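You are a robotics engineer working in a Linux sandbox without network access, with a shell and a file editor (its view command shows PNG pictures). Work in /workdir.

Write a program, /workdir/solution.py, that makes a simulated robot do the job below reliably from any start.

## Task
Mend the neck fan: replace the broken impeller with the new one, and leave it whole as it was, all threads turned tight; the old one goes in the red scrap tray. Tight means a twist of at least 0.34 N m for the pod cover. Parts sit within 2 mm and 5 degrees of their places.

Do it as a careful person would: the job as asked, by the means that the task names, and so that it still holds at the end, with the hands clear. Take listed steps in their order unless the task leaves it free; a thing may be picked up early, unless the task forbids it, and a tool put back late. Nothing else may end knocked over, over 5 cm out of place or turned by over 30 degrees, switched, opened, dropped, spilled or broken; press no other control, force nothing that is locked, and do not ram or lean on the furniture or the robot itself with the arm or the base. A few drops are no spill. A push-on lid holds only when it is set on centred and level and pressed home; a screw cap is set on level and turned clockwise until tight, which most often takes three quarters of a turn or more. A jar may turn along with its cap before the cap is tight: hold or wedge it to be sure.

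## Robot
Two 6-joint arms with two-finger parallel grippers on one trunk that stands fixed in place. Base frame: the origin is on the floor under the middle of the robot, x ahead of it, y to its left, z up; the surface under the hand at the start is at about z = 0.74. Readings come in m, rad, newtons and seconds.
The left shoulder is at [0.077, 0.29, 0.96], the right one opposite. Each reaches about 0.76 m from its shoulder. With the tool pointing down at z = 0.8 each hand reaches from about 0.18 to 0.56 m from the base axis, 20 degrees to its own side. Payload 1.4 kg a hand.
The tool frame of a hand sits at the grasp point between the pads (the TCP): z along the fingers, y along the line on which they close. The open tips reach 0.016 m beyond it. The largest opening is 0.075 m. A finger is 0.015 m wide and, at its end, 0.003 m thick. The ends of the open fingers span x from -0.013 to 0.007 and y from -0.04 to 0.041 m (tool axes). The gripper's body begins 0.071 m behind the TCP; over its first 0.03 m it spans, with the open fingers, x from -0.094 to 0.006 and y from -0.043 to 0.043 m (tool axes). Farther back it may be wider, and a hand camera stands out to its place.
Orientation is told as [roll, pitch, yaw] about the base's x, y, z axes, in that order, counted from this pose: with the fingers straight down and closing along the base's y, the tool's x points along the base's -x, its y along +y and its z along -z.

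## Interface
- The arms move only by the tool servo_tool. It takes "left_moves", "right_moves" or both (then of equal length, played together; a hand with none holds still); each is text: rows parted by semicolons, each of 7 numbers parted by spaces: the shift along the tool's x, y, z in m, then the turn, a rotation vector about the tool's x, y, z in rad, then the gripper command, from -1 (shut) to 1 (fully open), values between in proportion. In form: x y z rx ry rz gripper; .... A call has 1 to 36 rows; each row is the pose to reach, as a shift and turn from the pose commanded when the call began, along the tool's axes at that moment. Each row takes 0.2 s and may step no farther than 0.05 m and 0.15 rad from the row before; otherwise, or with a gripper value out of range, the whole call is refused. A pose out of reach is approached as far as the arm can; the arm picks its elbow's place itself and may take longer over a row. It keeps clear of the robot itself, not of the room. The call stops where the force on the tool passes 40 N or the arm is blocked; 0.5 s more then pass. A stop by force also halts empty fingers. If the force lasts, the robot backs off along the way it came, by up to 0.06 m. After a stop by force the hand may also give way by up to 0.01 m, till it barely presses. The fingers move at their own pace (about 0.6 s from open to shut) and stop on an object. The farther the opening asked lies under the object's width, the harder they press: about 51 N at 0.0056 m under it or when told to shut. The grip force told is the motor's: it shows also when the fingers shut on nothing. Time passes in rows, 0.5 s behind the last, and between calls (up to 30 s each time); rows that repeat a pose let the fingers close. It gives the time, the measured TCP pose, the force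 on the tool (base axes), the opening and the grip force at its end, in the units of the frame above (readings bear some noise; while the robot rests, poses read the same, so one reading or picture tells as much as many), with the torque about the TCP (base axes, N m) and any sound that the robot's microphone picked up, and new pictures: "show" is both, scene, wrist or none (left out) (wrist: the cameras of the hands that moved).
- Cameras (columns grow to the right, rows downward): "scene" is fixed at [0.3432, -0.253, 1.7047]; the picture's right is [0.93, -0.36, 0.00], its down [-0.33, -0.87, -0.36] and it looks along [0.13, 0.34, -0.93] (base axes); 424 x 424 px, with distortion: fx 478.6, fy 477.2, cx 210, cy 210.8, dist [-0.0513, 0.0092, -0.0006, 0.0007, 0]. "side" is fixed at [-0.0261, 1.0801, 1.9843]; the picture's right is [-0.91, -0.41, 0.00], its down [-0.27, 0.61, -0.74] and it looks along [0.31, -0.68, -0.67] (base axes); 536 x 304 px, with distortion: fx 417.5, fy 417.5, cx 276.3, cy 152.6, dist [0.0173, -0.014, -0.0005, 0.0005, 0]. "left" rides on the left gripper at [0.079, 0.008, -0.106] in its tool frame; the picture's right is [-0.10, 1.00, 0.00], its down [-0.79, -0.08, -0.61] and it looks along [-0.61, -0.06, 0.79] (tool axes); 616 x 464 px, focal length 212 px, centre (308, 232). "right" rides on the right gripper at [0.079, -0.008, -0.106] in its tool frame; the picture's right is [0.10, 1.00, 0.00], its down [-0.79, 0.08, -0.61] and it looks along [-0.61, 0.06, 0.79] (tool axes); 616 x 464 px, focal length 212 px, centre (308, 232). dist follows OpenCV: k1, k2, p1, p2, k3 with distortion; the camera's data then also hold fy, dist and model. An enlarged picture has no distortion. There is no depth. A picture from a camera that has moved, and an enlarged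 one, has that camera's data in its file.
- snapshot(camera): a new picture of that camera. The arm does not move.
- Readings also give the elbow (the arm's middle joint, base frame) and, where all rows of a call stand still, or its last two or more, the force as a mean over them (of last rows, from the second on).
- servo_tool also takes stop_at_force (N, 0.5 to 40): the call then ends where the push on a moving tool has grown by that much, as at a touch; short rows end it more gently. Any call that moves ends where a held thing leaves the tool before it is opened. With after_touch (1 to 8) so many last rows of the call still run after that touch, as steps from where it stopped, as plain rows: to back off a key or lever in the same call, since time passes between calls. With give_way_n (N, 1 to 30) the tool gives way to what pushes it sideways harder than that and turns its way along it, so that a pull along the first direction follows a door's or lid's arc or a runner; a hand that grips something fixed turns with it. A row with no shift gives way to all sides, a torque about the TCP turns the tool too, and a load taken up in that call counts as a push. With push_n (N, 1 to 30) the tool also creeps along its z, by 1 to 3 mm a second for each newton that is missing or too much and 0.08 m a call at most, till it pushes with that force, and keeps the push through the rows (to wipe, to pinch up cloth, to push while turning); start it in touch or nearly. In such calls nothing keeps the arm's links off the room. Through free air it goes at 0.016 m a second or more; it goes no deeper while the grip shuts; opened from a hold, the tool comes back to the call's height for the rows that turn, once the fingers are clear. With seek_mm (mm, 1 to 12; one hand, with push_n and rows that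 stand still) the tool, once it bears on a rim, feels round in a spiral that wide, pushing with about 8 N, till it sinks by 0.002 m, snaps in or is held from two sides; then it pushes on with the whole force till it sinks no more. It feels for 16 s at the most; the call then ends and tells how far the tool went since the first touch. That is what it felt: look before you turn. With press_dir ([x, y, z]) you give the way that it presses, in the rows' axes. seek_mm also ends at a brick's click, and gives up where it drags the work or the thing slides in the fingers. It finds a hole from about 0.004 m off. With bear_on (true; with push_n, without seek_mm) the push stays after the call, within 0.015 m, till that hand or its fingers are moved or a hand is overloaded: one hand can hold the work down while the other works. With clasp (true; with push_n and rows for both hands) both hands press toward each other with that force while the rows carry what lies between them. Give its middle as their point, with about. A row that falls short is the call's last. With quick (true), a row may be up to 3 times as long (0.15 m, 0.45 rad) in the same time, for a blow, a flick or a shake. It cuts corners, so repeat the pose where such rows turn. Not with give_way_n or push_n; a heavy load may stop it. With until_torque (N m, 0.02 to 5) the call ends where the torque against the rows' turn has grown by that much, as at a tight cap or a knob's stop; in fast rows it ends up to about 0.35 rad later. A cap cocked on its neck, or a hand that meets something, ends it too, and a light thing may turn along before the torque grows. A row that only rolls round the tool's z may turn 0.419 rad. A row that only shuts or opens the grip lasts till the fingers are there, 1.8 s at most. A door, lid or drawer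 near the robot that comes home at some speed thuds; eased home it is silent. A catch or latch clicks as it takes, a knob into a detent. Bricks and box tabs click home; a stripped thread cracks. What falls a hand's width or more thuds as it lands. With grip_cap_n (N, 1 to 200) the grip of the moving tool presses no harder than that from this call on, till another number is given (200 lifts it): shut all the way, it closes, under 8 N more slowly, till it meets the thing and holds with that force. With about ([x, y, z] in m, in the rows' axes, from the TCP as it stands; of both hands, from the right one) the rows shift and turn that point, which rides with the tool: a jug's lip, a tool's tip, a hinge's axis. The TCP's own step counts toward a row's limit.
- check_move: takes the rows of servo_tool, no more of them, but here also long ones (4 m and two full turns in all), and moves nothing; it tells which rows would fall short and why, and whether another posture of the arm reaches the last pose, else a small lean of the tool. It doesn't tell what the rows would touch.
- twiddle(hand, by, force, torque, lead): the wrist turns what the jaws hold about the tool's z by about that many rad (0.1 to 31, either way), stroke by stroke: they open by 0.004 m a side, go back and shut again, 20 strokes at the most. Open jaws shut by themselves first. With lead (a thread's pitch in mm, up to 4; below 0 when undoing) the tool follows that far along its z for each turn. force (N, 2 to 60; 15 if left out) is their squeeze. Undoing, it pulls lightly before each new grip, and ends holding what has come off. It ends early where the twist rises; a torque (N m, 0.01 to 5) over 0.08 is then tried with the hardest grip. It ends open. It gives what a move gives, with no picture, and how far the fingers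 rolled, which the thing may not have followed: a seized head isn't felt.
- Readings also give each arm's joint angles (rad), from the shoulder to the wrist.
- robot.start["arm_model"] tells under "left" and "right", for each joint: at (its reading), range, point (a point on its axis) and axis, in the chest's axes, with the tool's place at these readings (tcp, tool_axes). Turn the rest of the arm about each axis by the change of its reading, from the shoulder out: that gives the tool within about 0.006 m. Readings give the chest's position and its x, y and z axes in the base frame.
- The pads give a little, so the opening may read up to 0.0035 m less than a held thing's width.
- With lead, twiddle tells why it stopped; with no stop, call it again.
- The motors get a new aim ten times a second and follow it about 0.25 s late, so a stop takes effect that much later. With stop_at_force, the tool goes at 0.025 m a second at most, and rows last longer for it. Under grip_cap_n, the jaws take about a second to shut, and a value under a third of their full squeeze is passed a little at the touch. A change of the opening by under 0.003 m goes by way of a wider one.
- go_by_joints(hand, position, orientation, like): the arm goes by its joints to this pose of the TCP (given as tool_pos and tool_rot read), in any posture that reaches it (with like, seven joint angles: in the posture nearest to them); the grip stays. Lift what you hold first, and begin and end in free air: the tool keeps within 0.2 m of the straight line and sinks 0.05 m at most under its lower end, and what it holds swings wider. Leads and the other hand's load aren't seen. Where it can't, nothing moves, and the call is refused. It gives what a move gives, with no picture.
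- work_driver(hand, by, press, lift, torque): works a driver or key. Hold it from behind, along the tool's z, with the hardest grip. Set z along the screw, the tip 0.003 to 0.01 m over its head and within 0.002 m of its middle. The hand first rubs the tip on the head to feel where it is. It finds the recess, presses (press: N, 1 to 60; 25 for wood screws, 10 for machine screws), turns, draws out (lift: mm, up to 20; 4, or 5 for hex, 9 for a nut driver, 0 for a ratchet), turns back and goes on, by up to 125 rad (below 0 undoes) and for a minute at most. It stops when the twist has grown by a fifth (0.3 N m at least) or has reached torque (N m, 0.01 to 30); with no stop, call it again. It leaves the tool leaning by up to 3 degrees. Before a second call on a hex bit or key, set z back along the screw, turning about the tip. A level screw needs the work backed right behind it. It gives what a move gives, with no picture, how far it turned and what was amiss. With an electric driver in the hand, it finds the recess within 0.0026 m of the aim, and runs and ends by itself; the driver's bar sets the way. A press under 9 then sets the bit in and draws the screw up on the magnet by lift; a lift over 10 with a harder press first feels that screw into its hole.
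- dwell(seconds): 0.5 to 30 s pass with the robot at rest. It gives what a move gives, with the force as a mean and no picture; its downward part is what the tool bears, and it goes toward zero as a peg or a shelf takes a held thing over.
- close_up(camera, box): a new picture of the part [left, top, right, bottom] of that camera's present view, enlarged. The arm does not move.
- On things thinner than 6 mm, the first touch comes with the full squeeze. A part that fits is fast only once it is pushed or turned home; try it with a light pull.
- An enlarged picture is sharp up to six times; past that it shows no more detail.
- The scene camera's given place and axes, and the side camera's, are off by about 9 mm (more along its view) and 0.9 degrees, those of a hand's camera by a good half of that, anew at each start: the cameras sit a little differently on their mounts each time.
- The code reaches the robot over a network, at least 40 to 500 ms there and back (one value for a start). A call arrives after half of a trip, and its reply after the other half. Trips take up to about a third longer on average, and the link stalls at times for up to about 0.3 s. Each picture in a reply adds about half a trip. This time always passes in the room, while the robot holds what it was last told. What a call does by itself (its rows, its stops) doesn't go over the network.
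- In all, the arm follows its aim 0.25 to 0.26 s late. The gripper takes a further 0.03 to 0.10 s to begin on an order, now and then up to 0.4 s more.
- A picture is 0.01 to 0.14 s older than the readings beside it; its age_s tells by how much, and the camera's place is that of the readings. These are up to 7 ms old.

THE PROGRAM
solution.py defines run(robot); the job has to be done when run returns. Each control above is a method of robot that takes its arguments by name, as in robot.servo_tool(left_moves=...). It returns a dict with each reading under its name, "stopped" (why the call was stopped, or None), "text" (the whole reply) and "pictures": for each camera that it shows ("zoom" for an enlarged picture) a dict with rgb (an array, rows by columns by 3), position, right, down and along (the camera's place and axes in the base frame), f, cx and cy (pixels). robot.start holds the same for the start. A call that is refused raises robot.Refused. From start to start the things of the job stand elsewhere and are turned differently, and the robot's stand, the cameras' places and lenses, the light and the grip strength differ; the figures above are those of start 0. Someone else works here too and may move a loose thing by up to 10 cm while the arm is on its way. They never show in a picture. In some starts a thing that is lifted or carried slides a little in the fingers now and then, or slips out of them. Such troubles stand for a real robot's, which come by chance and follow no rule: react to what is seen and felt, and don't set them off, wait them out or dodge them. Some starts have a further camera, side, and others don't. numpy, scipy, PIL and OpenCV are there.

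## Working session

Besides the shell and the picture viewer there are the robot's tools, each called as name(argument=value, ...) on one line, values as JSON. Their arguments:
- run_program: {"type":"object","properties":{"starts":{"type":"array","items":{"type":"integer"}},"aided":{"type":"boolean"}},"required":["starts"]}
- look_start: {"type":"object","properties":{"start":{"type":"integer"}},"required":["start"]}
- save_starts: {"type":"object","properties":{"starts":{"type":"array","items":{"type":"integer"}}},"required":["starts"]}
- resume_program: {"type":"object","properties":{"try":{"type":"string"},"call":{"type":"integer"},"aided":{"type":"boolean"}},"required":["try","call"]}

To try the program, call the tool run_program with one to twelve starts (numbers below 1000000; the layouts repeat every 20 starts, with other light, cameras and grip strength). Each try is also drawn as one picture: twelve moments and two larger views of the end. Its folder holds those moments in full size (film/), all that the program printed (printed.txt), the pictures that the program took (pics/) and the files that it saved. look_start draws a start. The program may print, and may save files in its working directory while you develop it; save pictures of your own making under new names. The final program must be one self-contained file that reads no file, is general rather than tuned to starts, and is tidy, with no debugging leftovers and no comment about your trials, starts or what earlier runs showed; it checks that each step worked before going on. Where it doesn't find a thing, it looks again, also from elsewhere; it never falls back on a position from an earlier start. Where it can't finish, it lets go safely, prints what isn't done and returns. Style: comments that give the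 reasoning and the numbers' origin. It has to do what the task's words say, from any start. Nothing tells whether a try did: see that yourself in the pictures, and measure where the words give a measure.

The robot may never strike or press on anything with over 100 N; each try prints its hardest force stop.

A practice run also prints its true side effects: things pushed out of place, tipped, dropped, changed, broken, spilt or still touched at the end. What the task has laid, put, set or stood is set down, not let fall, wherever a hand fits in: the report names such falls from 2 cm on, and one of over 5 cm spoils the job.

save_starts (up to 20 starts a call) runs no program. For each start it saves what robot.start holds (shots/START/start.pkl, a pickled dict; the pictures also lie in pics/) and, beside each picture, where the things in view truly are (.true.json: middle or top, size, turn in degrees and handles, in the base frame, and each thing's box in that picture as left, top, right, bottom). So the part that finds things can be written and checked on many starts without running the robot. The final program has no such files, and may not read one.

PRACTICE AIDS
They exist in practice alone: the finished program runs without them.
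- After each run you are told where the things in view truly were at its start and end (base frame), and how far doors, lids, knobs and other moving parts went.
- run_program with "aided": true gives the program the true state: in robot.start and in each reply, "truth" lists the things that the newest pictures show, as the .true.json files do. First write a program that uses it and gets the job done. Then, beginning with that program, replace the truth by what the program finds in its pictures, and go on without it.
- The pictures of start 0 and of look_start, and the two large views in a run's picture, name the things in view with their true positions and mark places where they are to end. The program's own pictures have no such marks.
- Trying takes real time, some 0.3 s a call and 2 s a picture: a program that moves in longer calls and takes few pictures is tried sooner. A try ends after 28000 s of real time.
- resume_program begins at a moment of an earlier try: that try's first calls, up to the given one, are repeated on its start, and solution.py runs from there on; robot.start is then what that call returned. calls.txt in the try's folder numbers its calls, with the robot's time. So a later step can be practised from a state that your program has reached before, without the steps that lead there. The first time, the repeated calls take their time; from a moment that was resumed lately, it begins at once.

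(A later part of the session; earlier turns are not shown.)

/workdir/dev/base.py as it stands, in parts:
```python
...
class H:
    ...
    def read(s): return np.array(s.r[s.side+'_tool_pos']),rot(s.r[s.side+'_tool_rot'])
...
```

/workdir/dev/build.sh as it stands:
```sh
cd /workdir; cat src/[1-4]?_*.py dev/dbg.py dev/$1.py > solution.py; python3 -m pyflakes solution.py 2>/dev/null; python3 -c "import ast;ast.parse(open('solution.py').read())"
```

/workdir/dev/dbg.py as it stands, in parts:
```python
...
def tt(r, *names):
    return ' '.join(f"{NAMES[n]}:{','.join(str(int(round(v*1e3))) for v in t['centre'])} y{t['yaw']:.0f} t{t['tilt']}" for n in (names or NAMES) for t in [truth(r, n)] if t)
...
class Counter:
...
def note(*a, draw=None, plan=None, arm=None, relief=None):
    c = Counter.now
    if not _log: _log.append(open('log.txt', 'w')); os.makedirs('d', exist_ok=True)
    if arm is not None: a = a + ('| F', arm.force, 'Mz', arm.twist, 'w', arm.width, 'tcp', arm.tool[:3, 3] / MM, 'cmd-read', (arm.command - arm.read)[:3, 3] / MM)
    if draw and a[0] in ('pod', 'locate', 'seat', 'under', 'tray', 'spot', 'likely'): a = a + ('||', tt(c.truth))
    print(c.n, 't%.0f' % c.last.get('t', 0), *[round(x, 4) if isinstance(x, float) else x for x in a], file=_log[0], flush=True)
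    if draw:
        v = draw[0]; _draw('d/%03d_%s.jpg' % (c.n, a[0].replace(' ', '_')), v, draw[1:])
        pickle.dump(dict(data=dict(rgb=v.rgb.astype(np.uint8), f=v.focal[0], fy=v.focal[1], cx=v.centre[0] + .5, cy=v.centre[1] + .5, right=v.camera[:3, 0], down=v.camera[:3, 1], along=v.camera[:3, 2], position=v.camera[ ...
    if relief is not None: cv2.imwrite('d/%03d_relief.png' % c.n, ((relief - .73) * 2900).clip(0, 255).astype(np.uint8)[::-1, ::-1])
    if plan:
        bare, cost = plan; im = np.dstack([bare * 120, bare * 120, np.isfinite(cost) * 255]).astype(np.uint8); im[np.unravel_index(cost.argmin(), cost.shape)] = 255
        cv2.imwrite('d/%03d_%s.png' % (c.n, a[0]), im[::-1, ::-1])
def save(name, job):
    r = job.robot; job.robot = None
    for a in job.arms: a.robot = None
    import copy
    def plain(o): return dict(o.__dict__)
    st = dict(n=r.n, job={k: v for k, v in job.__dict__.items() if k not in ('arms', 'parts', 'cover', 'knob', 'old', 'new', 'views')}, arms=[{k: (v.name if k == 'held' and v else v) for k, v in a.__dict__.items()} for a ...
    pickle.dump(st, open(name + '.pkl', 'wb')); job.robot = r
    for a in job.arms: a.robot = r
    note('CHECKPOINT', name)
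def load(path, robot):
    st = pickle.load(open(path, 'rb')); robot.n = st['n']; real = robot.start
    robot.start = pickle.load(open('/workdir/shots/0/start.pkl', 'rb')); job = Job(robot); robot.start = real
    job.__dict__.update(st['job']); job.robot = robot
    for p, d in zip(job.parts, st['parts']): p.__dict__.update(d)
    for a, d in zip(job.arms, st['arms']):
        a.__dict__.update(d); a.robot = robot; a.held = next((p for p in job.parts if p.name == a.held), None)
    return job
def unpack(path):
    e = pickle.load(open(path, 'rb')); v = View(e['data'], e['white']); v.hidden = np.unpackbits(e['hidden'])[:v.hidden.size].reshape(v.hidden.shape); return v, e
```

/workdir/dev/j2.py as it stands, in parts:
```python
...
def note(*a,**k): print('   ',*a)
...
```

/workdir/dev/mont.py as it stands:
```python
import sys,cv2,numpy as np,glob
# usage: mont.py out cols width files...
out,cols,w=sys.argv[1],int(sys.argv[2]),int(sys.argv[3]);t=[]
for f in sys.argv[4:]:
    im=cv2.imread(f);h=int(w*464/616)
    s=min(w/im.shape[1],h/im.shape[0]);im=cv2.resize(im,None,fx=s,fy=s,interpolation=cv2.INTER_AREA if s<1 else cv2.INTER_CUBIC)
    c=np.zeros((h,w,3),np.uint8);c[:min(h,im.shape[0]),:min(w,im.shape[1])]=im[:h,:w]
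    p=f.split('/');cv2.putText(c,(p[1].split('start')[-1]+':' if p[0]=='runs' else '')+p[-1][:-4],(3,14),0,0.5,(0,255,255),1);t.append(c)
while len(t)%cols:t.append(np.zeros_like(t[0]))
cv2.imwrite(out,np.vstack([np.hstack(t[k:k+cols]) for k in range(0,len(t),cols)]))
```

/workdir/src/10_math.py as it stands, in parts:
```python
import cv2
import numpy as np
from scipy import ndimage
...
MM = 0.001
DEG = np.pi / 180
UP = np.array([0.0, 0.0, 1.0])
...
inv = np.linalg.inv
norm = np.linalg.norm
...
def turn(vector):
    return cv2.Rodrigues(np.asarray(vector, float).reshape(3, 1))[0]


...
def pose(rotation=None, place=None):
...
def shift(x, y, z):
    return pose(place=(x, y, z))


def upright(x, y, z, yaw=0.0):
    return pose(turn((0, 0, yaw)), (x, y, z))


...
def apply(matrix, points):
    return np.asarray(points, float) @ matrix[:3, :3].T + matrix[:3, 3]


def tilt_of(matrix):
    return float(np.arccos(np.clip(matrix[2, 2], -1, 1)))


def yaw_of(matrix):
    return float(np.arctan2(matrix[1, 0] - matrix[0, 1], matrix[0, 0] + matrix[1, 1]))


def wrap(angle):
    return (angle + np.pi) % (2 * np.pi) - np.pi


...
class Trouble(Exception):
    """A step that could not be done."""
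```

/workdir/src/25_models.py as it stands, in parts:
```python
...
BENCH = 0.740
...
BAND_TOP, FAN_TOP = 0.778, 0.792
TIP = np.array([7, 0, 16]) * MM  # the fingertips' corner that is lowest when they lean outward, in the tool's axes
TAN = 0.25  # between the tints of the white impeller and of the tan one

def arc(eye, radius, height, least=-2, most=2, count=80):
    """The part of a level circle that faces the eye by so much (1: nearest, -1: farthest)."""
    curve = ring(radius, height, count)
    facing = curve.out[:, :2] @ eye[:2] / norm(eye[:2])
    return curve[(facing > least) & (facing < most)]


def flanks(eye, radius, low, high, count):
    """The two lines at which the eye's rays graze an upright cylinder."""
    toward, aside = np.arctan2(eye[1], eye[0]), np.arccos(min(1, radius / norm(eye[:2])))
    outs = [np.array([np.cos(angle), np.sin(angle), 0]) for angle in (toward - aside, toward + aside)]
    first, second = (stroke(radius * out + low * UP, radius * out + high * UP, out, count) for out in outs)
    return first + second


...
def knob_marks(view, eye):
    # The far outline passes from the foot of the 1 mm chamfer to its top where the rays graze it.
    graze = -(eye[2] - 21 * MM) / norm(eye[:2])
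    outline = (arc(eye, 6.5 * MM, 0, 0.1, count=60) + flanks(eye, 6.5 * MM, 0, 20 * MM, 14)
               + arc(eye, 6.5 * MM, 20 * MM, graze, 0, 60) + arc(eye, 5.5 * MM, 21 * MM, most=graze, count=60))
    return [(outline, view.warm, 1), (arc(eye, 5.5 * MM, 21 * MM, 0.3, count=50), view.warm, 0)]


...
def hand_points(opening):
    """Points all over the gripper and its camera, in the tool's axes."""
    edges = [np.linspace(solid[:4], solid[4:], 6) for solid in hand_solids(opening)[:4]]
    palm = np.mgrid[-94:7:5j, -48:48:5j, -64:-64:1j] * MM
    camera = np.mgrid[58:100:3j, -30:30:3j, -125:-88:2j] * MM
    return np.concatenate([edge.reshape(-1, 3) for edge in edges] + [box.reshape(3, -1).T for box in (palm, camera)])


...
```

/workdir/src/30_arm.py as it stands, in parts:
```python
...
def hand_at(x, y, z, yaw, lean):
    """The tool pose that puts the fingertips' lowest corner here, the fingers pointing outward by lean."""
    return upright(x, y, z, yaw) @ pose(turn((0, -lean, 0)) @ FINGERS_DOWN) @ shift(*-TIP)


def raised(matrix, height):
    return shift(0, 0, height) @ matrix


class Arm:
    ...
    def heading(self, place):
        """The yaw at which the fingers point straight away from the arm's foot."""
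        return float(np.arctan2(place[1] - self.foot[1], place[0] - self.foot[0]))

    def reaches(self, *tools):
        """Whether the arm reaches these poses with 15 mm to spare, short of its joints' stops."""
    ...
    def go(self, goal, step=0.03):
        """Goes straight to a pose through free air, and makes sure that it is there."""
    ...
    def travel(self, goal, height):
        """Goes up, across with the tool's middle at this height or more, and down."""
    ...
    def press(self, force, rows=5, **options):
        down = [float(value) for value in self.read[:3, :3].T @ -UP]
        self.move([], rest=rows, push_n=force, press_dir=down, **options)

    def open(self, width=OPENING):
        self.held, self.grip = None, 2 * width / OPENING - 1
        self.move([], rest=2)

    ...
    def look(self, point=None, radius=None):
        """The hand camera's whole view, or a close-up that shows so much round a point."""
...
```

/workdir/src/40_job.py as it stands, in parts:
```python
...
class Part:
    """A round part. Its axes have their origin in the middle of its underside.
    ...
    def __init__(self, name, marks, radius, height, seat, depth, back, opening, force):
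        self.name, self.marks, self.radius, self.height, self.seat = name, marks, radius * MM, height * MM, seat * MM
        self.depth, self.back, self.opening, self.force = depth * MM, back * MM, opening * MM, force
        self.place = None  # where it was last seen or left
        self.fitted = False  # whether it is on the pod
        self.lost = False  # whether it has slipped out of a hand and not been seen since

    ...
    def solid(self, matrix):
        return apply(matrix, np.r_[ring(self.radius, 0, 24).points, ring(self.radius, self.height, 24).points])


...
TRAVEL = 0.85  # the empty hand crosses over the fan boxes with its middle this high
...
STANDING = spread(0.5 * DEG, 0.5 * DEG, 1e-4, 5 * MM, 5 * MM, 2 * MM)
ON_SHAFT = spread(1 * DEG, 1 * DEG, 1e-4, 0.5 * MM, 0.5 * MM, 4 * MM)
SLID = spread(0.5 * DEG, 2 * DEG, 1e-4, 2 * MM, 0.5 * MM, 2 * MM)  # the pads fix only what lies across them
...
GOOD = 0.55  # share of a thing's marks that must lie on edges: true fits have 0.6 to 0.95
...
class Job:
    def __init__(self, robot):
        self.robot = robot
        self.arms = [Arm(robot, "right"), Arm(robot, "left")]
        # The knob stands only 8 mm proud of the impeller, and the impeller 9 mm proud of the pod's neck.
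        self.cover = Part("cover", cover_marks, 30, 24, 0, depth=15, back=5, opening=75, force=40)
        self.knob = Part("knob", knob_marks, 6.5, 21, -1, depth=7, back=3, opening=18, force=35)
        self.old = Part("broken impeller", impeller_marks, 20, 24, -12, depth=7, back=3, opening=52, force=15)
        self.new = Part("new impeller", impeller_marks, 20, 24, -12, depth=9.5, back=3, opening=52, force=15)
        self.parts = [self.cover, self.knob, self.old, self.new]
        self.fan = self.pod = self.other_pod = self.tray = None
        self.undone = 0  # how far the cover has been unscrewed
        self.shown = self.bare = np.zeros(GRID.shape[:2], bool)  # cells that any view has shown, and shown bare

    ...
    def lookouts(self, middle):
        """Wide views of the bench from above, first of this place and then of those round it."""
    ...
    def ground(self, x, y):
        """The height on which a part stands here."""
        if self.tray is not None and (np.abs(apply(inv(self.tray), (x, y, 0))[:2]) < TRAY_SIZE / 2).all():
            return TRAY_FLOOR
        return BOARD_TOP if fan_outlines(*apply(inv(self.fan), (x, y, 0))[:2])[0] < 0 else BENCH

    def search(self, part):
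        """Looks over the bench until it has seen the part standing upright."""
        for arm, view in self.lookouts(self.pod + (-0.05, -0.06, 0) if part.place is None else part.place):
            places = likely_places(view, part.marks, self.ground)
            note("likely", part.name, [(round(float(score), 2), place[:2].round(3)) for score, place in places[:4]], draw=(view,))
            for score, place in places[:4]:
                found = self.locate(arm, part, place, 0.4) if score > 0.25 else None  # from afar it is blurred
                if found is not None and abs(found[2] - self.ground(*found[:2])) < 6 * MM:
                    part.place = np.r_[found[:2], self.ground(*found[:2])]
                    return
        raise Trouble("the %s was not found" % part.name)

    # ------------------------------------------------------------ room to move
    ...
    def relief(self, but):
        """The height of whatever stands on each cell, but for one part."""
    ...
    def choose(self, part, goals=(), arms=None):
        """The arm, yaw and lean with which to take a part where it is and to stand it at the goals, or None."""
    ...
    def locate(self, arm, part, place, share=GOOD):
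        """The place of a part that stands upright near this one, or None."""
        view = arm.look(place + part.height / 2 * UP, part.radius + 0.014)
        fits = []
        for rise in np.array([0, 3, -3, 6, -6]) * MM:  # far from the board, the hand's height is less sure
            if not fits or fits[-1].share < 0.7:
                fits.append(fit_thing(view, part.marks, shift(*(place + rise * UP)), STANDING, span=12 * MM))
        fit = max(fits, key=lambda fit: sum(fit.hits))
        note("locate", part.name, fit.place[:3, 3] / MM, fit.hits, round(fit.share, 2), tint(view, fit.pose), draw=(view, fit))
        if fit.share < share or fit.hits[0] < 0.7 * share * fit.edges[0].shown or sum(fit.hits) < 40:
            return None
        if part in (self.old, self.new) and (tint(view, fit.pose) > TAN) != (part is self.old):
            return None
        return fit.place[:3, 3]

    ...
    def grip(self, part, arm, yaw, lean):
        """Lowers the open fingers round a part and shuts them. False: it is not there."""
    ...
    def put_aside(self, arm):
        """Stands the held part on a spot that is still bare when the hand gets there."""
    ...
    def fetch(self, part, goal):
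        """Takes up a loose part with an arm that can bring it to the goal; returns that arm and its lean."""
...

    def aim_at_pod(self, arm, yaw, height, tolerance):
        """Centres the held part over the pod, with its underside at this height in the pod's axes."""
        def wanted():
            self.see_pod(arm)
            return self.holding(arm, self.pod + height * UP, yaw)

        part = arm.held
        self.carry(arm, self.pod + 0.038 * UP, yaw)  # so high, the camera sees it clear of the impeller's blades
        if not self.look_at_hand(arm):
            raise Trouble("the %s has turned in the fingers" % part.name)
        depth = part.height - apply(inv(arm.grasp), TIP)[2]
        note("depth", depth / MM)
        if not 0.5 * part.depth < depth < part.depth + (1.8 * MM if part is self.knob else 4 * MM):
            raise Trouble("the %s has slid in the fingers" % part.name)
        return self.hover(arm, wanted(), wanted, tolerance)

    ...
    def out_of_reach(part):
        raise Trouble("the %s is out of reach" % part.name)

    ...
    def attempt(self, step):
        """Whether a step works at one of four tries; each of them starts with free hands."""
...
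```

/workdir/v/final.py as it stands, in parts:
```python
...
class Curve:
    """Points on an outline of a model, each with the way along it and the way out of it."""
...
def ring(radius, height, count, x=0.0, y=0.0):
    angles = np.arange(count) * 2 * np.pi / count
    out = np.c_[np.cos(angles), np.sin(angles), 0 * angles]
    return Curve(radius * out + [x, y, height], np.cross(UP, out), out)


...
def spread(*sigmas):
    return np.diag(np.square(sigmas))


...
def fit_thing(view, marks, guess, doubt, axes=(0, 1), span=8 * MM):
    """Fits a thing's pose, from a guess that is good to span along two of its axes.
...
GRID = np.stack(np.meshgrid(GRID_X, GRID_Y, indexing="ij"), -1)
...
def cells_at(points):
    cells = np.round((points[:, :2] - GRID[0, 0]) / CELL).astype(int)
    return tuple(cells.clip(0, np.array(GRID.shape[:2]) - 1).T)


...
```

resume_program(try="035_start141", call=150, aided=true)

```text
start 141: the program ran to its end; ended at 286 s after 27 calls; force stops 0; side effects: none; picture: runs/037_start141/film.png
truly, at the start (base frame, m): new impeller middle [0.312, -0.146, 0.752], turned 43.0 degrees; pod cover middle [0.455, -0.027, 0.78], turned -90.0 degrees; broken impeller middle [0.455, -0.027, 0.768], turned -90.0 degrees; red scrap tray top [0.531, -0.19, 0.744], turned -89.0 degrees; pink fan box middle [0.385, -0.376, 0.778], turned -91.0 degrees; neck fan body middle [0.522, 0.035, 0.769], turned -90.0 degrees; purple fan box middle [0.385, -0.462, 0.778], turned -90.0 degrees; red scrap tray middle [0.531, -0.19, 0.755], turned -89.0 degrees; white lead box middle [0.398, -0.541, 0.76], turned -89.0 degrees; scent pad middle [0.503, 0.355, 0.745], turned -90.0 degrees; shipping label middle [0.568, -0.49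, 0.815], turned -90.0 degrees; yellow key middle [0.363, 0.425, 0.745], turned -90.0 degrees; blue cell middle [0.453, 0.423, 0.754], turned -90.0 degrees; scent cap middle [0.568, 0.355, 0.745], turned -90.0 degrees; label feeder middle [0.594, -0.49, 0.777], turned -90.0 degrees; white key middle [0.363, 0.48, 0.745], turned -90.0 degrees
truly, at the end (base frame, m): new impeller middle [0.456, -0.027, 0.768], turned 47.0 degrees; retaining knob middle [0.445, -0.095, 0.75], turned -100.0 degrees; pod cover middle [0.358, -0.047, 0.752], turned 75.0 degrees; broken impeller middle [0.532, -0.192, 0.756], turned -112.0 degrees; red scrap tray top [0.531, -0.19, 0.744], turned -89.0 degrees; red scrap tray middle [0.531, -0.19, 0.755], turned -89.0 degrees; neck fan body middle [0.522, 0.035, 0.769], turned -90.0 degrees; yellow key middle [0.363, 0.425, 0.745], turned -90.0 degrees; white key middle [0.363, 0.48, 0.745], turned -90.0 degrees; blue cell middle [0.453, 0.423, 0.754], turned -90.0 degrees; strap eye middle [0.356, 0.535, 0.749], turned -90.0 degrees; pink fan box middle [0.385, -0.376, 0.778], turned -91.0 degrees; key board middle [0.453, 0.512, 0.758], turned -90.0 degrees; scent pad middle [0.503, 0.355, 0.745], turned -90.0 degrees; leaflet middle [0.79, -0.095, 0.873], turned -87.0 degrees; scent cap middle [0.568, 0.355, 0.745], turned -90.0 degrees
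truly, parts that move: fan carton left bottom flap turns from 90 (shut) to 0 (open) degrees: 0 at the start, 0 to 0 on the way, 0 at the end
-90 [[-50], []]
-60 [[-20], [25]]
-30 [[-10], [20]]
0 [[-5], [20]]
30 [[-10], [20]]
60 [[-20], [25]]
90 [[-50], []]
```

```bash
cd /workdir; python3 - <<'EOF'
def edit(p, pairs):
    s=open(p).read()
    for a,b in pairs:
        assert s.count(a)==1,(s.count(a),a)
        s=s.replace(a,b)
    open(p,'w').write(s)
edit('src/25_models.py', [('''    # The far outline passes from the foot of the 1 mm chamfer to its top where the rays graze it.
    graze = -(eye[2] - 21 * MM) / norm(eye[:2])
    outline = (arc(eye, 6.5 * MM, 0, 0.1, count=60) + flanks(eye, 6.5 * MM, 0, 20 * MM, 14)
               + arc(eye, 6.5 * MM, 20 * MM, graze, 0, 60) + arc(eye, 5.5 * MM, 21 * MM, most=graze, count=60))
    return [(outline, view.warm, 1), (arc(eye, 5.5 * MM, 21 * MM, 0.3, count=50), view.warm, 0)]
''','''    """A rim is part of the outline where just one of the two faces that meet in it is turned to the eye."""
    outline = flanks(eye, 6.5 * MM, 0, 20 * MM, 14)
    for radius, height, slopes in ((6.5, 0, (-90, 0)), (6.5, 20, (0, 45)), (5.5, 21, (45, 90))):  # the top is chamfered
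        rim = ring(radius * MM, height * MM, 60)
        first, second = (np.cos(slope * DEG) * rim.out + np.sin(slope * DEG) * UP for slope in slopes)
        shown = ((eye - rim.points) * first).sum(1) * ((eye - rim.points) * second).sum(1) < 0
        outline += Curve(rim.points, rim.along, first + second)[shown]
    return [(outline, view.warm, 1), (arc(eye, 5.5 * MM, 21 * MM, 0.3, count=50), view.warm, 0)]


def lying_knob_marks(view, eye):
    outline = knob_marks(view, apply(inv(LYING), eye))[0][0]
    rotation = LYING[:3, :3].T
    return [(Curve(apply(LYING, outline.points), outline.along @ rotation, outline.out @ rotation), view.warm, 1)]
'''),
('''TIP = np''','''# A lying knob's own axes, in upright ones that have x toward its top and their origin under the place to grip it.
LYING = pose(turn((0, 90 * DEG, 0)), (-15 * MM, 0, 6.5 * MM))
TIP = np''')])
EOF
cat > dev/topple.py <<'EOF'

def topple(job, dyaw, outward):
    """dev: lets the standing knob go while it is tilted"""
    knob = job.knob
    arm = job.choose(knob)[0]
    yaw = arm.heading(knob.place) + dyaw
    l1, l2 = (42 * DEG, 0) if outward else (0, 42 * DEG)
    for k in range(6):
        if arm.reaches(*[raised(knob.tool(knob.place, yaw, l), h) for l in (l1, l2) for h in (0, .06)]): break
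        l1, l2 = l1 + 2 * DEG, l2 + 2 * DEG
    assert job.grip(knob, arm, yaw, l1)
    arm.go(raised(arm.tool, .01)); arm.go(raised(knob.tool(knob.place, yaw, l2), 0.003), 0.005)
    arm.open(0.03); arm.go(raised(arm.tool, 0.03))
    note('TOPPLED', yaw / DEG, outward, tt(job.robot.snapshot(camera=arm.side)))
    return arm
EOF
cat dev/topple.py - > dev/r5.py <<'EOF'
def run(robot):
    job = load('/workdir/runs/035_start141/c4.pkl', Counter(robot))
    for p in job.parts: p.lost = False
    knob = job.knob
    arm = topple(job, 30 * DEG, True)
    at = knob.place
    for dy in (0, -60, 60):
        for lean in (20, 40, 0):
            tool = hand_at(*(at + 0.02 * UP), arm.heading(at) + dy * DEG, lean * DEG)
            if arm.reaches(tool):
                arm.go(tool)
                note('lying', dy, lean, draw=(arm.look(at + 0.006 * UP, 0.024),))
    for k, (arm, view) in zip(range(2), job.lookouts(at)):
        note('wide', draw=(view,)); note('lying', draw=(arm.look(at + 0.006 * UP, 0.024),))
EOF
sh dev/build.sh r5
```

```text
(no output)
```

resume_program(try="035_start141", call=150, aided=true)

```text
start 141: the program ran to its end; ended at 300 s after 40 calls; force stops 0; side effects: none; picture: runs/038_start141/film.png
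truly, at the start (base frame, m): new impeller middle [0.312, -0.146, 0.752], turned 43.0 degrees; pod cover middle [0.455, -0.027, 0.78], turned -90.0 degrees; broken impeller middle [0.455, -0.027, 0.768], turned -90.0 degrees; red scrap tray top [0.531, -0.19, 0.744], turned -89.0 degrees; pink fan box middle [0.385, -0.376, 0.778], turned -91.0 degrees; neck fan body middle [0.522, 0.035, 0.769], turned -90.0 degrees; purple fan box middle [0.385, -0.462, 0.778], turned -90.0 degrees; red scrap tray middle [0.531, -0.19, 0.755], turned -89.0 degrees; white lead box middle [0.398, -0.541, 0.76], turned -89.0 degrees; scent pad middle [0.503, 0.355, 0.745], turned -90.0 degrees; shipping label middle [0.568, -0.49, 0.815], turned -90.0 degrees; yellow key middle [0.363, 0.425, 0.745], turned -90.0 degrees; blue cell middle [0.453, 0.423, 0.754], turned -90.0 degrees; scent cap middle [0.568, 0.355, 0.745], turned -90.0 degrees; label feeder middle [0.594, -0.49, 0.777], turned -90.0 degrees; white key middle [0.363, 0.48, 0.745], turned -90.0 degrees
truly, at the end (base frame, m): new impeller middle [0.456, -0.027, 0.768], turned 47.0 degrees; retaining knob middle [0.459, -0.093, 0.747], turned 151.0 degrees; pod cover middle [0.358, -0.047, 0.752], turned 75.0 degrees; broken impeller middle [0.532, -0.192, 0.756], turned -112.0 degrees; red scrap tray top [0.531, -0.19, 0.744], turned -89.0 degrees; yellow key middle [0.363, 0.425, 0.745], turned -90.0 degrees; red scrap tray middle [0.531, -0.19, 0.755], turned -89.0 degrees; white key middle [0.363, 0.48, 0.745], turned -90.0 degrees; neck fan body middle [0.522, 0.035, 0.769], turned -90.0 degrees; blue cell middle [0.453, 0.423, 0.754], turned -90.0 degrees; strap eye middle [0.356, 0.535, 0.749], turned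 -90.0 degrees; key board middle [0.453, 0.512, 0.758], turned -90.0 degrees; scent pad middle [0.503, 0.355, 0.745], turned -90.0 degrees; leaflet middle [0.79, -0.095, 0.873], turned -87.0 degrees; pink fan box middle [0.385, -0.376, 0.778], turned -91.0 degrees; scent cap middle [0.568, 0.355, 0.745], turned -90.0 degrees
```

```bash
cd /workdir; grep -e TOPP -e lying runs/038_start141/log.txt | cut -c1-200; python3 dev/mont.py v/a.png 4 330 runs/038_start141/d/*lying.jpg runs/038_start141/d/*wide.jpg
```

```text
166 t268 TOPPLED 57.9653 True cov:358,-47,752 y75 t0 knob:459,-93,747 y151 t90 old:532,-192,756 y-112 t0 new:456,-27,768 y47 t0 body:522,35,769 y-90 t0 tray:531,-190,755 y-89 t0
168 t270 lying 0 20
170 t272 lying 0 40
172 t274 lying 0 0
174 t278 lying -60 20
176 t280 lying -60 40
178 t282 lying -60 0
180 t287 lying 60 20
182 t289 lying 60 40
184 t291 lying 60 0
187 t296 lying
190 t299 lying
```

View /workdir/v/a.png

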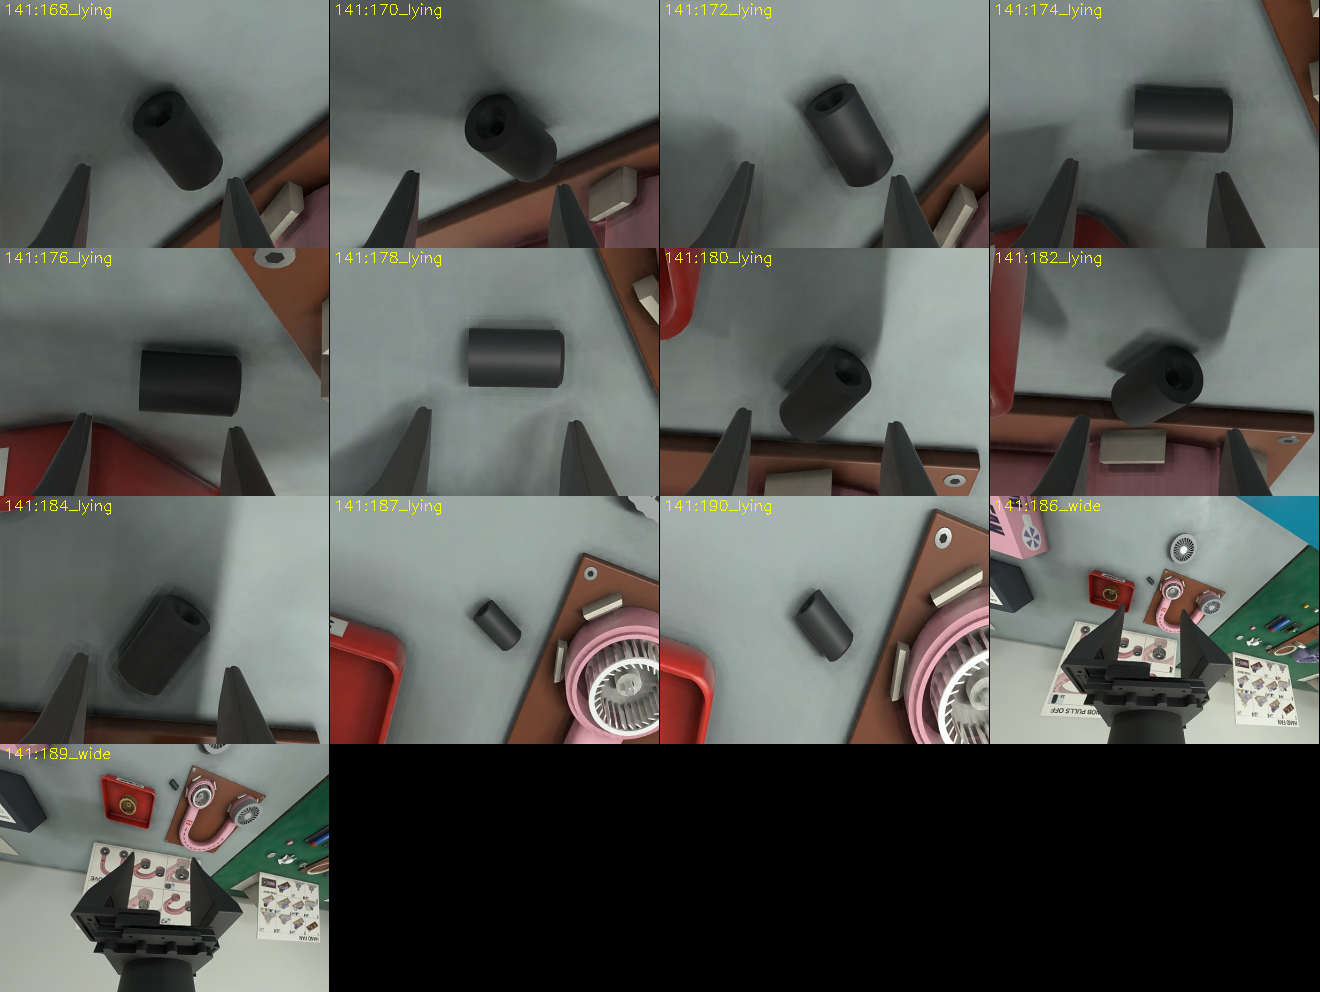

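```bash
cd /workdir; cat > dev/m1.py <<'EOF'
exec(open('/workdir/dev/lib.py').read())
import time
job = pickle.load(open('runs/035_start141/c4.pkl','rb')); place = job['parts'][1]['place'] + [0.006,0.01,0]
print(place)
ROLLED = spread(0.5*DEG, 0.5*DEG, 15*DEG, 5*MM, 5*MM, 2*MM)
for f in sorted(glob.glob('runs/038_start141/d/*lying.pkl')):
    v, e = unpack(f); t=time.time()
    fits = [fit_thing(v, lying_knob_marks, upright(*place, a), ROLLED, span=14*MM) for a in np.arange(0,360,30)*DEG]
    fits.sort(key=lambda f:-f.share)
    up = fit_thing(v, knob_marks, shift(*place), STANDING, span=14*MM)
    b = fits[0]; o = next(f for f in fits if abs(wrap(yaw_of(f.place)-yaw_of(b.place)))>2)
    print(f[-13:-10], 'best %.0f %.2f'%(yaw_of(b.place)/DEG, b.share), b.hits, b.place[:3,3]/MM, 'other %.0f %.2f'%(yaw_of(o.place)/DEG, o.share), o.hits, 'upright %.2f'%up.share, '%.1fs'%(time.time()-t))
EOF
python3 dev/m1.py
```

```text
[ 0.45 -0.08  0.74]
168 best 62 0.95 [84] [450.78 -82.98 738.5 ] other -119 0.81 [71] upright 0.19 0.9s
170 best 61 0.72 [63] [450.33 -82.57 738.51] other -119 0.72 [63] upright 0.22 0.8s
172 best 62 0.85 [75] [447.96 -81.87 738.23] other -118 0.61 [54] upright 0.22 0.6s
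174 best 62 0.70 [60] [448.63 -81.32 738.85] other -119 0.65 [57] upright 0.17 0.6s
176 best 62 0.88 [76] [449.72 -82.39 739.91] other -119 0.86 [74] upright 0.23 0.6s
178 best 62 0.93 [82] [447.73 -82.27 737.78] other -118 0.83 [73] upright 0.19 0.6s
180 best 61 0.70 [62] [449.13 -81.2  738.11] other -119 0.60 [53] upright 0.16 0.6s
182 best -115 0.43 [38] [444.56 -95.22 739.98] other 61 0.28 [25] upright 0.21 0.6s
184 best 62 0.62 [55] [449.17 -81.51 737.21] other -119 0.61 [54] upright 0.17 0.6s
187 best 62 1.00 [88] [451.26 -85.85 737.76] other -118 0.82 [72] upright 0.34 0.6s
190 best 62 0.85 [75] [451.47 -87.37 737.2 ] other -119 0.66 [58] upright 0.31 0.6s
```

```bash
cd /workdir; grep -h -A1 'likely' runs/02[89]*/log.txt runs/03[456]*/log.txt | grep locate | sed 's/||.*//' | awk '{n=NF; name=$4; print name, $(n-1)}' | sort | awk '{a[$1]=a[$1]" "$2} END{for(k in a) print k, a[k]}' | cut -c1-900
python3 - <<'EOF'
def edit(p, pairs):
    s=open(p).read()
    for a,b in pairs:
        assert s.count(a)==1,(s.count(a),a)
        s=s.replace(a,b)
    open(p,'w').write(s)
edit('src/25_models.py', [('''TIP = np.array([7, 0, 16]) * MM  # the fingertips' corner that is lowest when they lean outward, in the tool's axes
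''','''# The fingertips' corners in the tool's axes: the one that is lowest when they lean outward, and the other one.
TIP, HEEL = np.array([[7, 0, 16], [-5, 0, 16]]) * MM
''')])
edit('src/30_arm.py', [('@ shift(*-TIP)','@ shift(*-(HEEL if lean < 0 else TIP))')])
edit('src/40_job.py', [('''        self.fitted = False  # whether it is on the pod
''','''        self.yaw = 0.0
        self.fitted = False  # whether it is on the pod
'''),
('''ON_SHAFT = ''','''ROLLED = spread(0.5 * DEG, 0.5 * DEG, 15 * DEG, 5 * MM, 5 * MM, 2 * MM)
ON_SHAFT = '''),
('''        self.parts = [self.cover''','''        self.fallen = Part("fallen knob", lying_knob_marks, 6.5, 13, 0, depth=10.5, back=0, opening=26, force=25)
        self.parts = [self.cover'''),
('''                fits.append(fit_thing(view, part.marks, shift(*(place + rise * UP)), STANDING, span=12 * MM))
''','''                fits.append(fit_thing(view, part.marks, upright(*(place + rise * UP), part.yaw),
                                      ROLLED if part is self.fallen else STANDING, span=12 * MM))
'''),
('''            for score, place in places[:4]:
                found = self.locate(arm, part, place, 0.4) if score > 0.25 else None  # from afar it is blurred
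                if found is not None and abs(found[2] - self.ground(*found[:2])) < 6 * MM:
                    part.place = np.r_[found[:2], self.ground(*found[:2])]
                    return
        raise Trouble("the %s was not found" % part.name)
''','''            for place in [place for score, place in places[:4] if score > 0.25]:
                found = self.locate(arm, part, place, GOOD if part is self.knob else 0.4)  # from afar, rims blur
                if found is not None and abs(found[2] - self.ground(*found[:2])) < 6 * MM:
                    part.place = np.r_[found[:2], self.ground(*found[:2])]
                    return
                if part is self.knob and self.knob_lies_at(arm, place):
                    self.stand_knob_up()
                    return
        raise Trouble("the %s was not found" % part.name)

    def knob_lies_at(self, arm, place):
        """Whether the knob lies on its side near this place. Its chamfer tells which end is its top."""
        view = arm.look(place + self.knob.radius * UP, 0.024)
        fit = max((fit_thing(view, lying_knob_marks, upright(*place, yaw), ROLLED, span=14 * MM)
                   for yaw in np.arange(0, 360, 30) * DEG), key=lambda fit: sum(fit.hits))
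        note("lying", fit.place[:3, 3] / MM, yaw_of(fit.place) / DEG, fit.hits, round(fit.share, 2), draw=(view, fit))
        self.fallen.place, self.fallen.yaw = np.r_[fit.place[:2, 3], place[2]], yaw_of(fit.place)
        return fit.share > GOOD and sum(fit.hits) > 40
'''),
('''    def aim_at_pod(self''','''    def stand_knob_up(self):
        """Takes the fallen knob with the fingers leaning one way, and puts it down with them leaning the other.

        The hand clears the bench from -32 to 42 degrees of lean, and the knob rights itself from 30 degrees off.
        Where the arm cannot lean so far as the knob lies, it is only laid down anew where it can."""
        def room_for(arm, tool):
            points = apply(tool, hand_points(fallen.opening))
            return ((points[:, 2] > heights[cells_at(points)] - 2 * MM).all()
                    and arm.reaches(tool, raised(tool, TRAVEL - tool[2, 3])))

        def grips(place, top, leans):
            for (lean, last), arm, yaw in product(np.array(leans) * DEG, self.arms, (top, top + np.pi)):
                lifts_top = (last > lean) == (yaw == top)
                if (lifts_top or last == lean) and room_for(arm, fallen.tool(place, yaw, lean)):
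                    yield arm, yaw, lean, last

        knob, fallen, heights = self.knob, self.fallen, ndimage.maximum_filter(self.relief(self.knob), 3)
        swings, level = [(-32, 42), (42, -32), (-24, 42), (34, -32)], [(lean, lean) for lean in (10, 20, 0, 30)]
        knob.place = fallen.place
        arm, yaw, lean, last = next(grips(fallen.place, fallen.yaw, swings + level), None) or self.out_of_reach(fallen)
        note("stand", arm.side, (yaw - arm.heading(fallen.place)) / DEG, lean / DEG, last / DEG, relief=heights)
        if not self.grip(fallen, arm, yaw, lean):
            return
        in_hand = inv(arm.tool) @ upright(*fallen.place, fallen.yaw) @ LYING
        turns = sorted(np.arange(-100, 101, 20) * DEG, key=abs)
        for x, y, turned in product((0, -0.04, -0.08), (0, -0.04, 0.04), turns):
            spot = np.r_[fallen.place[:2] + (x, y), BENCH]
            tool = hand_at(*spot, yaw + turned, last)
            tool = raised(tool, BENCH + 4 * MM - knob.solid(tool @ in_hand)[:, 2].min())
            if (heights[norm(GRID - spot[:2], axis=2) < 0.02].max() == BENCH and room_for(arm, tool)
                    and (last != lean or any(grips(spot, fallen.yaw + turned, swings)))):
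                note("put", x, y, turned / DEG)
                arm.travel(tool, FAN_TOP + 0.03)
                arm.press(2, rows=7)
                note("stood", tilt_of(arm.tool @ in_hand) / DEG, knob.solid(arm.tool @ in_hand)[:, 2].min() / MM, tt(self.robot.snapshot(camera=arm.side)), arm=arm)
                knob.place = np.r_[(arm.tool @ in_hand)[:2, 3], BENCH]
                arm.open(fallen.opening)
                arm.go(raised(arm.tool, 0.025), 5 * MM)
                return
        raise Trouble("there is no room to stand the knob up")

    def aim_at_pod(self'''),
])
edit('src/10_math.py', [('import cv2\n','from itertools import product\n\nimport cv2\n')])
EOF
sed -i "s/if k not in ('arms', 'parts', 'cover',/if k not in ('arms', 'parts', 'fallen', 'cover',/; s/('place', 'fitted', 'lying')/('place', 'fitted', 'lost')/; s/in ('pod', 'locate',/in ('lying', 'pod', 'locate',/" dev/dbg.py
cat dev/topple.py - > dev/r5.py <<'EOF'
def run(robot):
    job = load('/workdir/runs/035_start141/c4.pkl', Counter(robot))
    knob = job.knob
    for dyaw, outward in ((30, True), (0, False), (-60, True), (60, False), (0, True)):
        arm = topple(job, dyaw * DEG, outward)
        def get():
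            arm, _ = job.fetch(knob, job.pod); job.put_aside(arm)
        print(dyaw, outward, job.attempt(get), tt(job.robot.snapshot(camera='right'), 'retaining knob'))
EOF
sh dev/build.sh r5
```

```text
new  0.4 0.41 0.41 0.41 0.42 0.44 0.47 0.59 0.6 0.61 0.62 0.62 0.62 0.62 0.62 0.63 0.63 0.64 0.65 0.65 0.65 0.65 0.67 0.67 0.68 0.68 0.68 0.68 0.68 0.68 0.68 0.68 0.68 0.69 0.69 0.69 0.7 0.7 0.7 0.7 0.7 0.72 0.72 0.72 0.72 0.72 0.73 0.73 0.73 0.73 0.73 0.74 0.74 0.75 0.75 0.75 0.75 0.75 0.75 0.76 0.76 0.76 0.76 0.76 0.76 0.76 0.76 0.76 0.76 0.76 0.77 0.77 0.77 0.77 0.78 0.78 0.79 0.79 0.8 0.8 0.8 0.8 0.81 0.81 0.81 0.81 0.81 0.81 0.81 0.82 0.83 0.84 0.84 0.84 0.84 0.85 0.85 0.85 0.85 0.85 0.85 0.86 0.86 0.87 0.87 0.89
knob  0.12 0.12 0.13 0.23 0.23 0.25 0.25 0.25 0.25 0.3 0.31 0.32 0.33 0.34 0.36 0.36 0.37 0.37 0.37 0.42 0.83 0.84 0.87 0.88 0.9 0.98
cover  0.13 0.14 0.14 0.21 0.21 0.21 0.21 0.21 0.24 0.24 0.26 0.28 0.29 0.29 0.3 0.31 0.31 0.31 0.31 0.34 0.34 0.34 0.34 0.35 0.35 0.39 0.4 0.4 0.42 0.44 0.45 0.46 0.48 0.49 0.51 0.55 0.56 0.59 0.59 0.62 0.68 0.71 0.72 0.73 0.76 0.76 0.76 0.76 0.77 0.78 0.78 0.78 0.79 0.79 0.79 0.79 0.79 0.8 0.81 0.83 0.84 0.84
```

resume_program(try="035_start141", call=150, aided=true)

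```text
start 141: the program crashed; ended at 1219 s after 678 calls; force stops 0; side effects: none; picture: runs/039_start141/film.png
truly, at the start (base frame, m): new impeller middle [0.312, -0.146, 0.752], turned 43.0 degrees; pod cover middle [0.455, -0.027, 0.78], turned -90.0 degrees; broken impeller middle [0.455, -0.027, 0.768], turned -90.0 degrees; red scrap tray top [0.531, -0.19, 0.744], turned -89.0 degrees; pink fan box middle [0.385, -0.376, 0.778], turned -91.0 degrees; neck fan body middle [0.522, 0.035, 0.769], turned -90.0 degrees; purple fan box middle [0.385, -0.462, 0.778], turned -90.0 degrees; red scrap tray middle [0.531, -0.19, 0.755], turned -89.0 degrees; white lead box middle [0.398, -0.541, 0.76], turned -89.0 degrees; scent pad middle [0.503, 0.355, 0.745], turned -90.0 degrees; shipping label middle [0.568, -0.49, 0.815], turned -90.0 degrees; yellow key middle [0.363, 0.425, 0.745], turned -90.0 degrees; blue cell middle [0.453, 0.423, 0.754], turned -90.0 degrees; scent cap middle [0.568, 0.355, 0.745], turned -90.0 degrees; label feeder middle [0.594, -0.49, 0.777], turned -90.0 degrees; white key middle [0.363, 0.48, 0.745], turned -90.0 degrees
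truly, at the end (base frame, m): new impeller middle [0.456, -0.027, 0.768], turned 47.0 degrees; retaining knob middle [0.456, -0.101, 0.75], turned 131.0 degrees; pod cover middle [0.358, -0.048, 0.752], turned 75.0 degrees; broken impeller middle [0.54, -0.19, 0.756], turned -114.0 degrees; red scrap tray top [0.532, -0.19, 0.744], turned -89.0 degrees; red scrap tray middle [0.532, -0.19, 0.755], turned -89.0 degrees; neck fan body middle [0.522, 0.035, 0.769], turned -90.0 degrees; yellow key middle [0.363, 0.425, 0.745], turned -90.0 degrees; white key middle [0.363, 0.48, 0.745], turned -90.0 degrees; blue cell middle [0.453, 0.423, 0.754], turned -90.0 degrees; pink fan box middle [0.385, -0.376, 0.778], turned -91.0 degrees; strap eye middle [0.356, 0.535, 0.749], turned -90.0 degrees; scent pad middle [0.503, 0.355, 0.745], turned -90.0 degrees; key board middle [0.453, 0.512, 0.758], turned -90.0 degrees; leaflet middle [0.79, -0.095, 0.873], turned -87.0 degrees; scent cap middle [0.568, 0.355, 0.745], turned -90.0 degrees
truly, parts that move: fan carton left bottom flap turns from 90 (shut) to 0 (open) degrees: 0 at the start, 0 to 0 on the way, 0 at the end; fan carton front bottom flap turns from 90 (shut) to 0 (open) degrees: 0 at the start, 0 to 0 on the way, 0 at the end; fan carton left wall turns from 90 (shut) to 0 (open) degrees: 2 at the start, 2 to 2 on the way, 2 at the end
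Mishap: the fallen knob is out of reach
30 True True knob:458,-100,750 y-66 t0
0 False True knob:458,-101,750 y39 t0
Mishap: the fallen knob is out of reach
-60 True True 
Mishap: the fallen knob is out of reach
Mishap: the fallen knob is out of reach
Mishap: the fallen knob is out of reach
60 False True knob:456,-101,750 y131 t180
Traceback (most recent call last):
  File "solution.py", line 1748, in run
    arm = topple(job, dyaw * DEG, outward)
  File "solution.py", line 1739, in topple
    assert job.grip(knob, arm, yaw, l1)
           ~~~~~~~~^^^^^^^^^^^^^^^^^^^^
AssertionError
```

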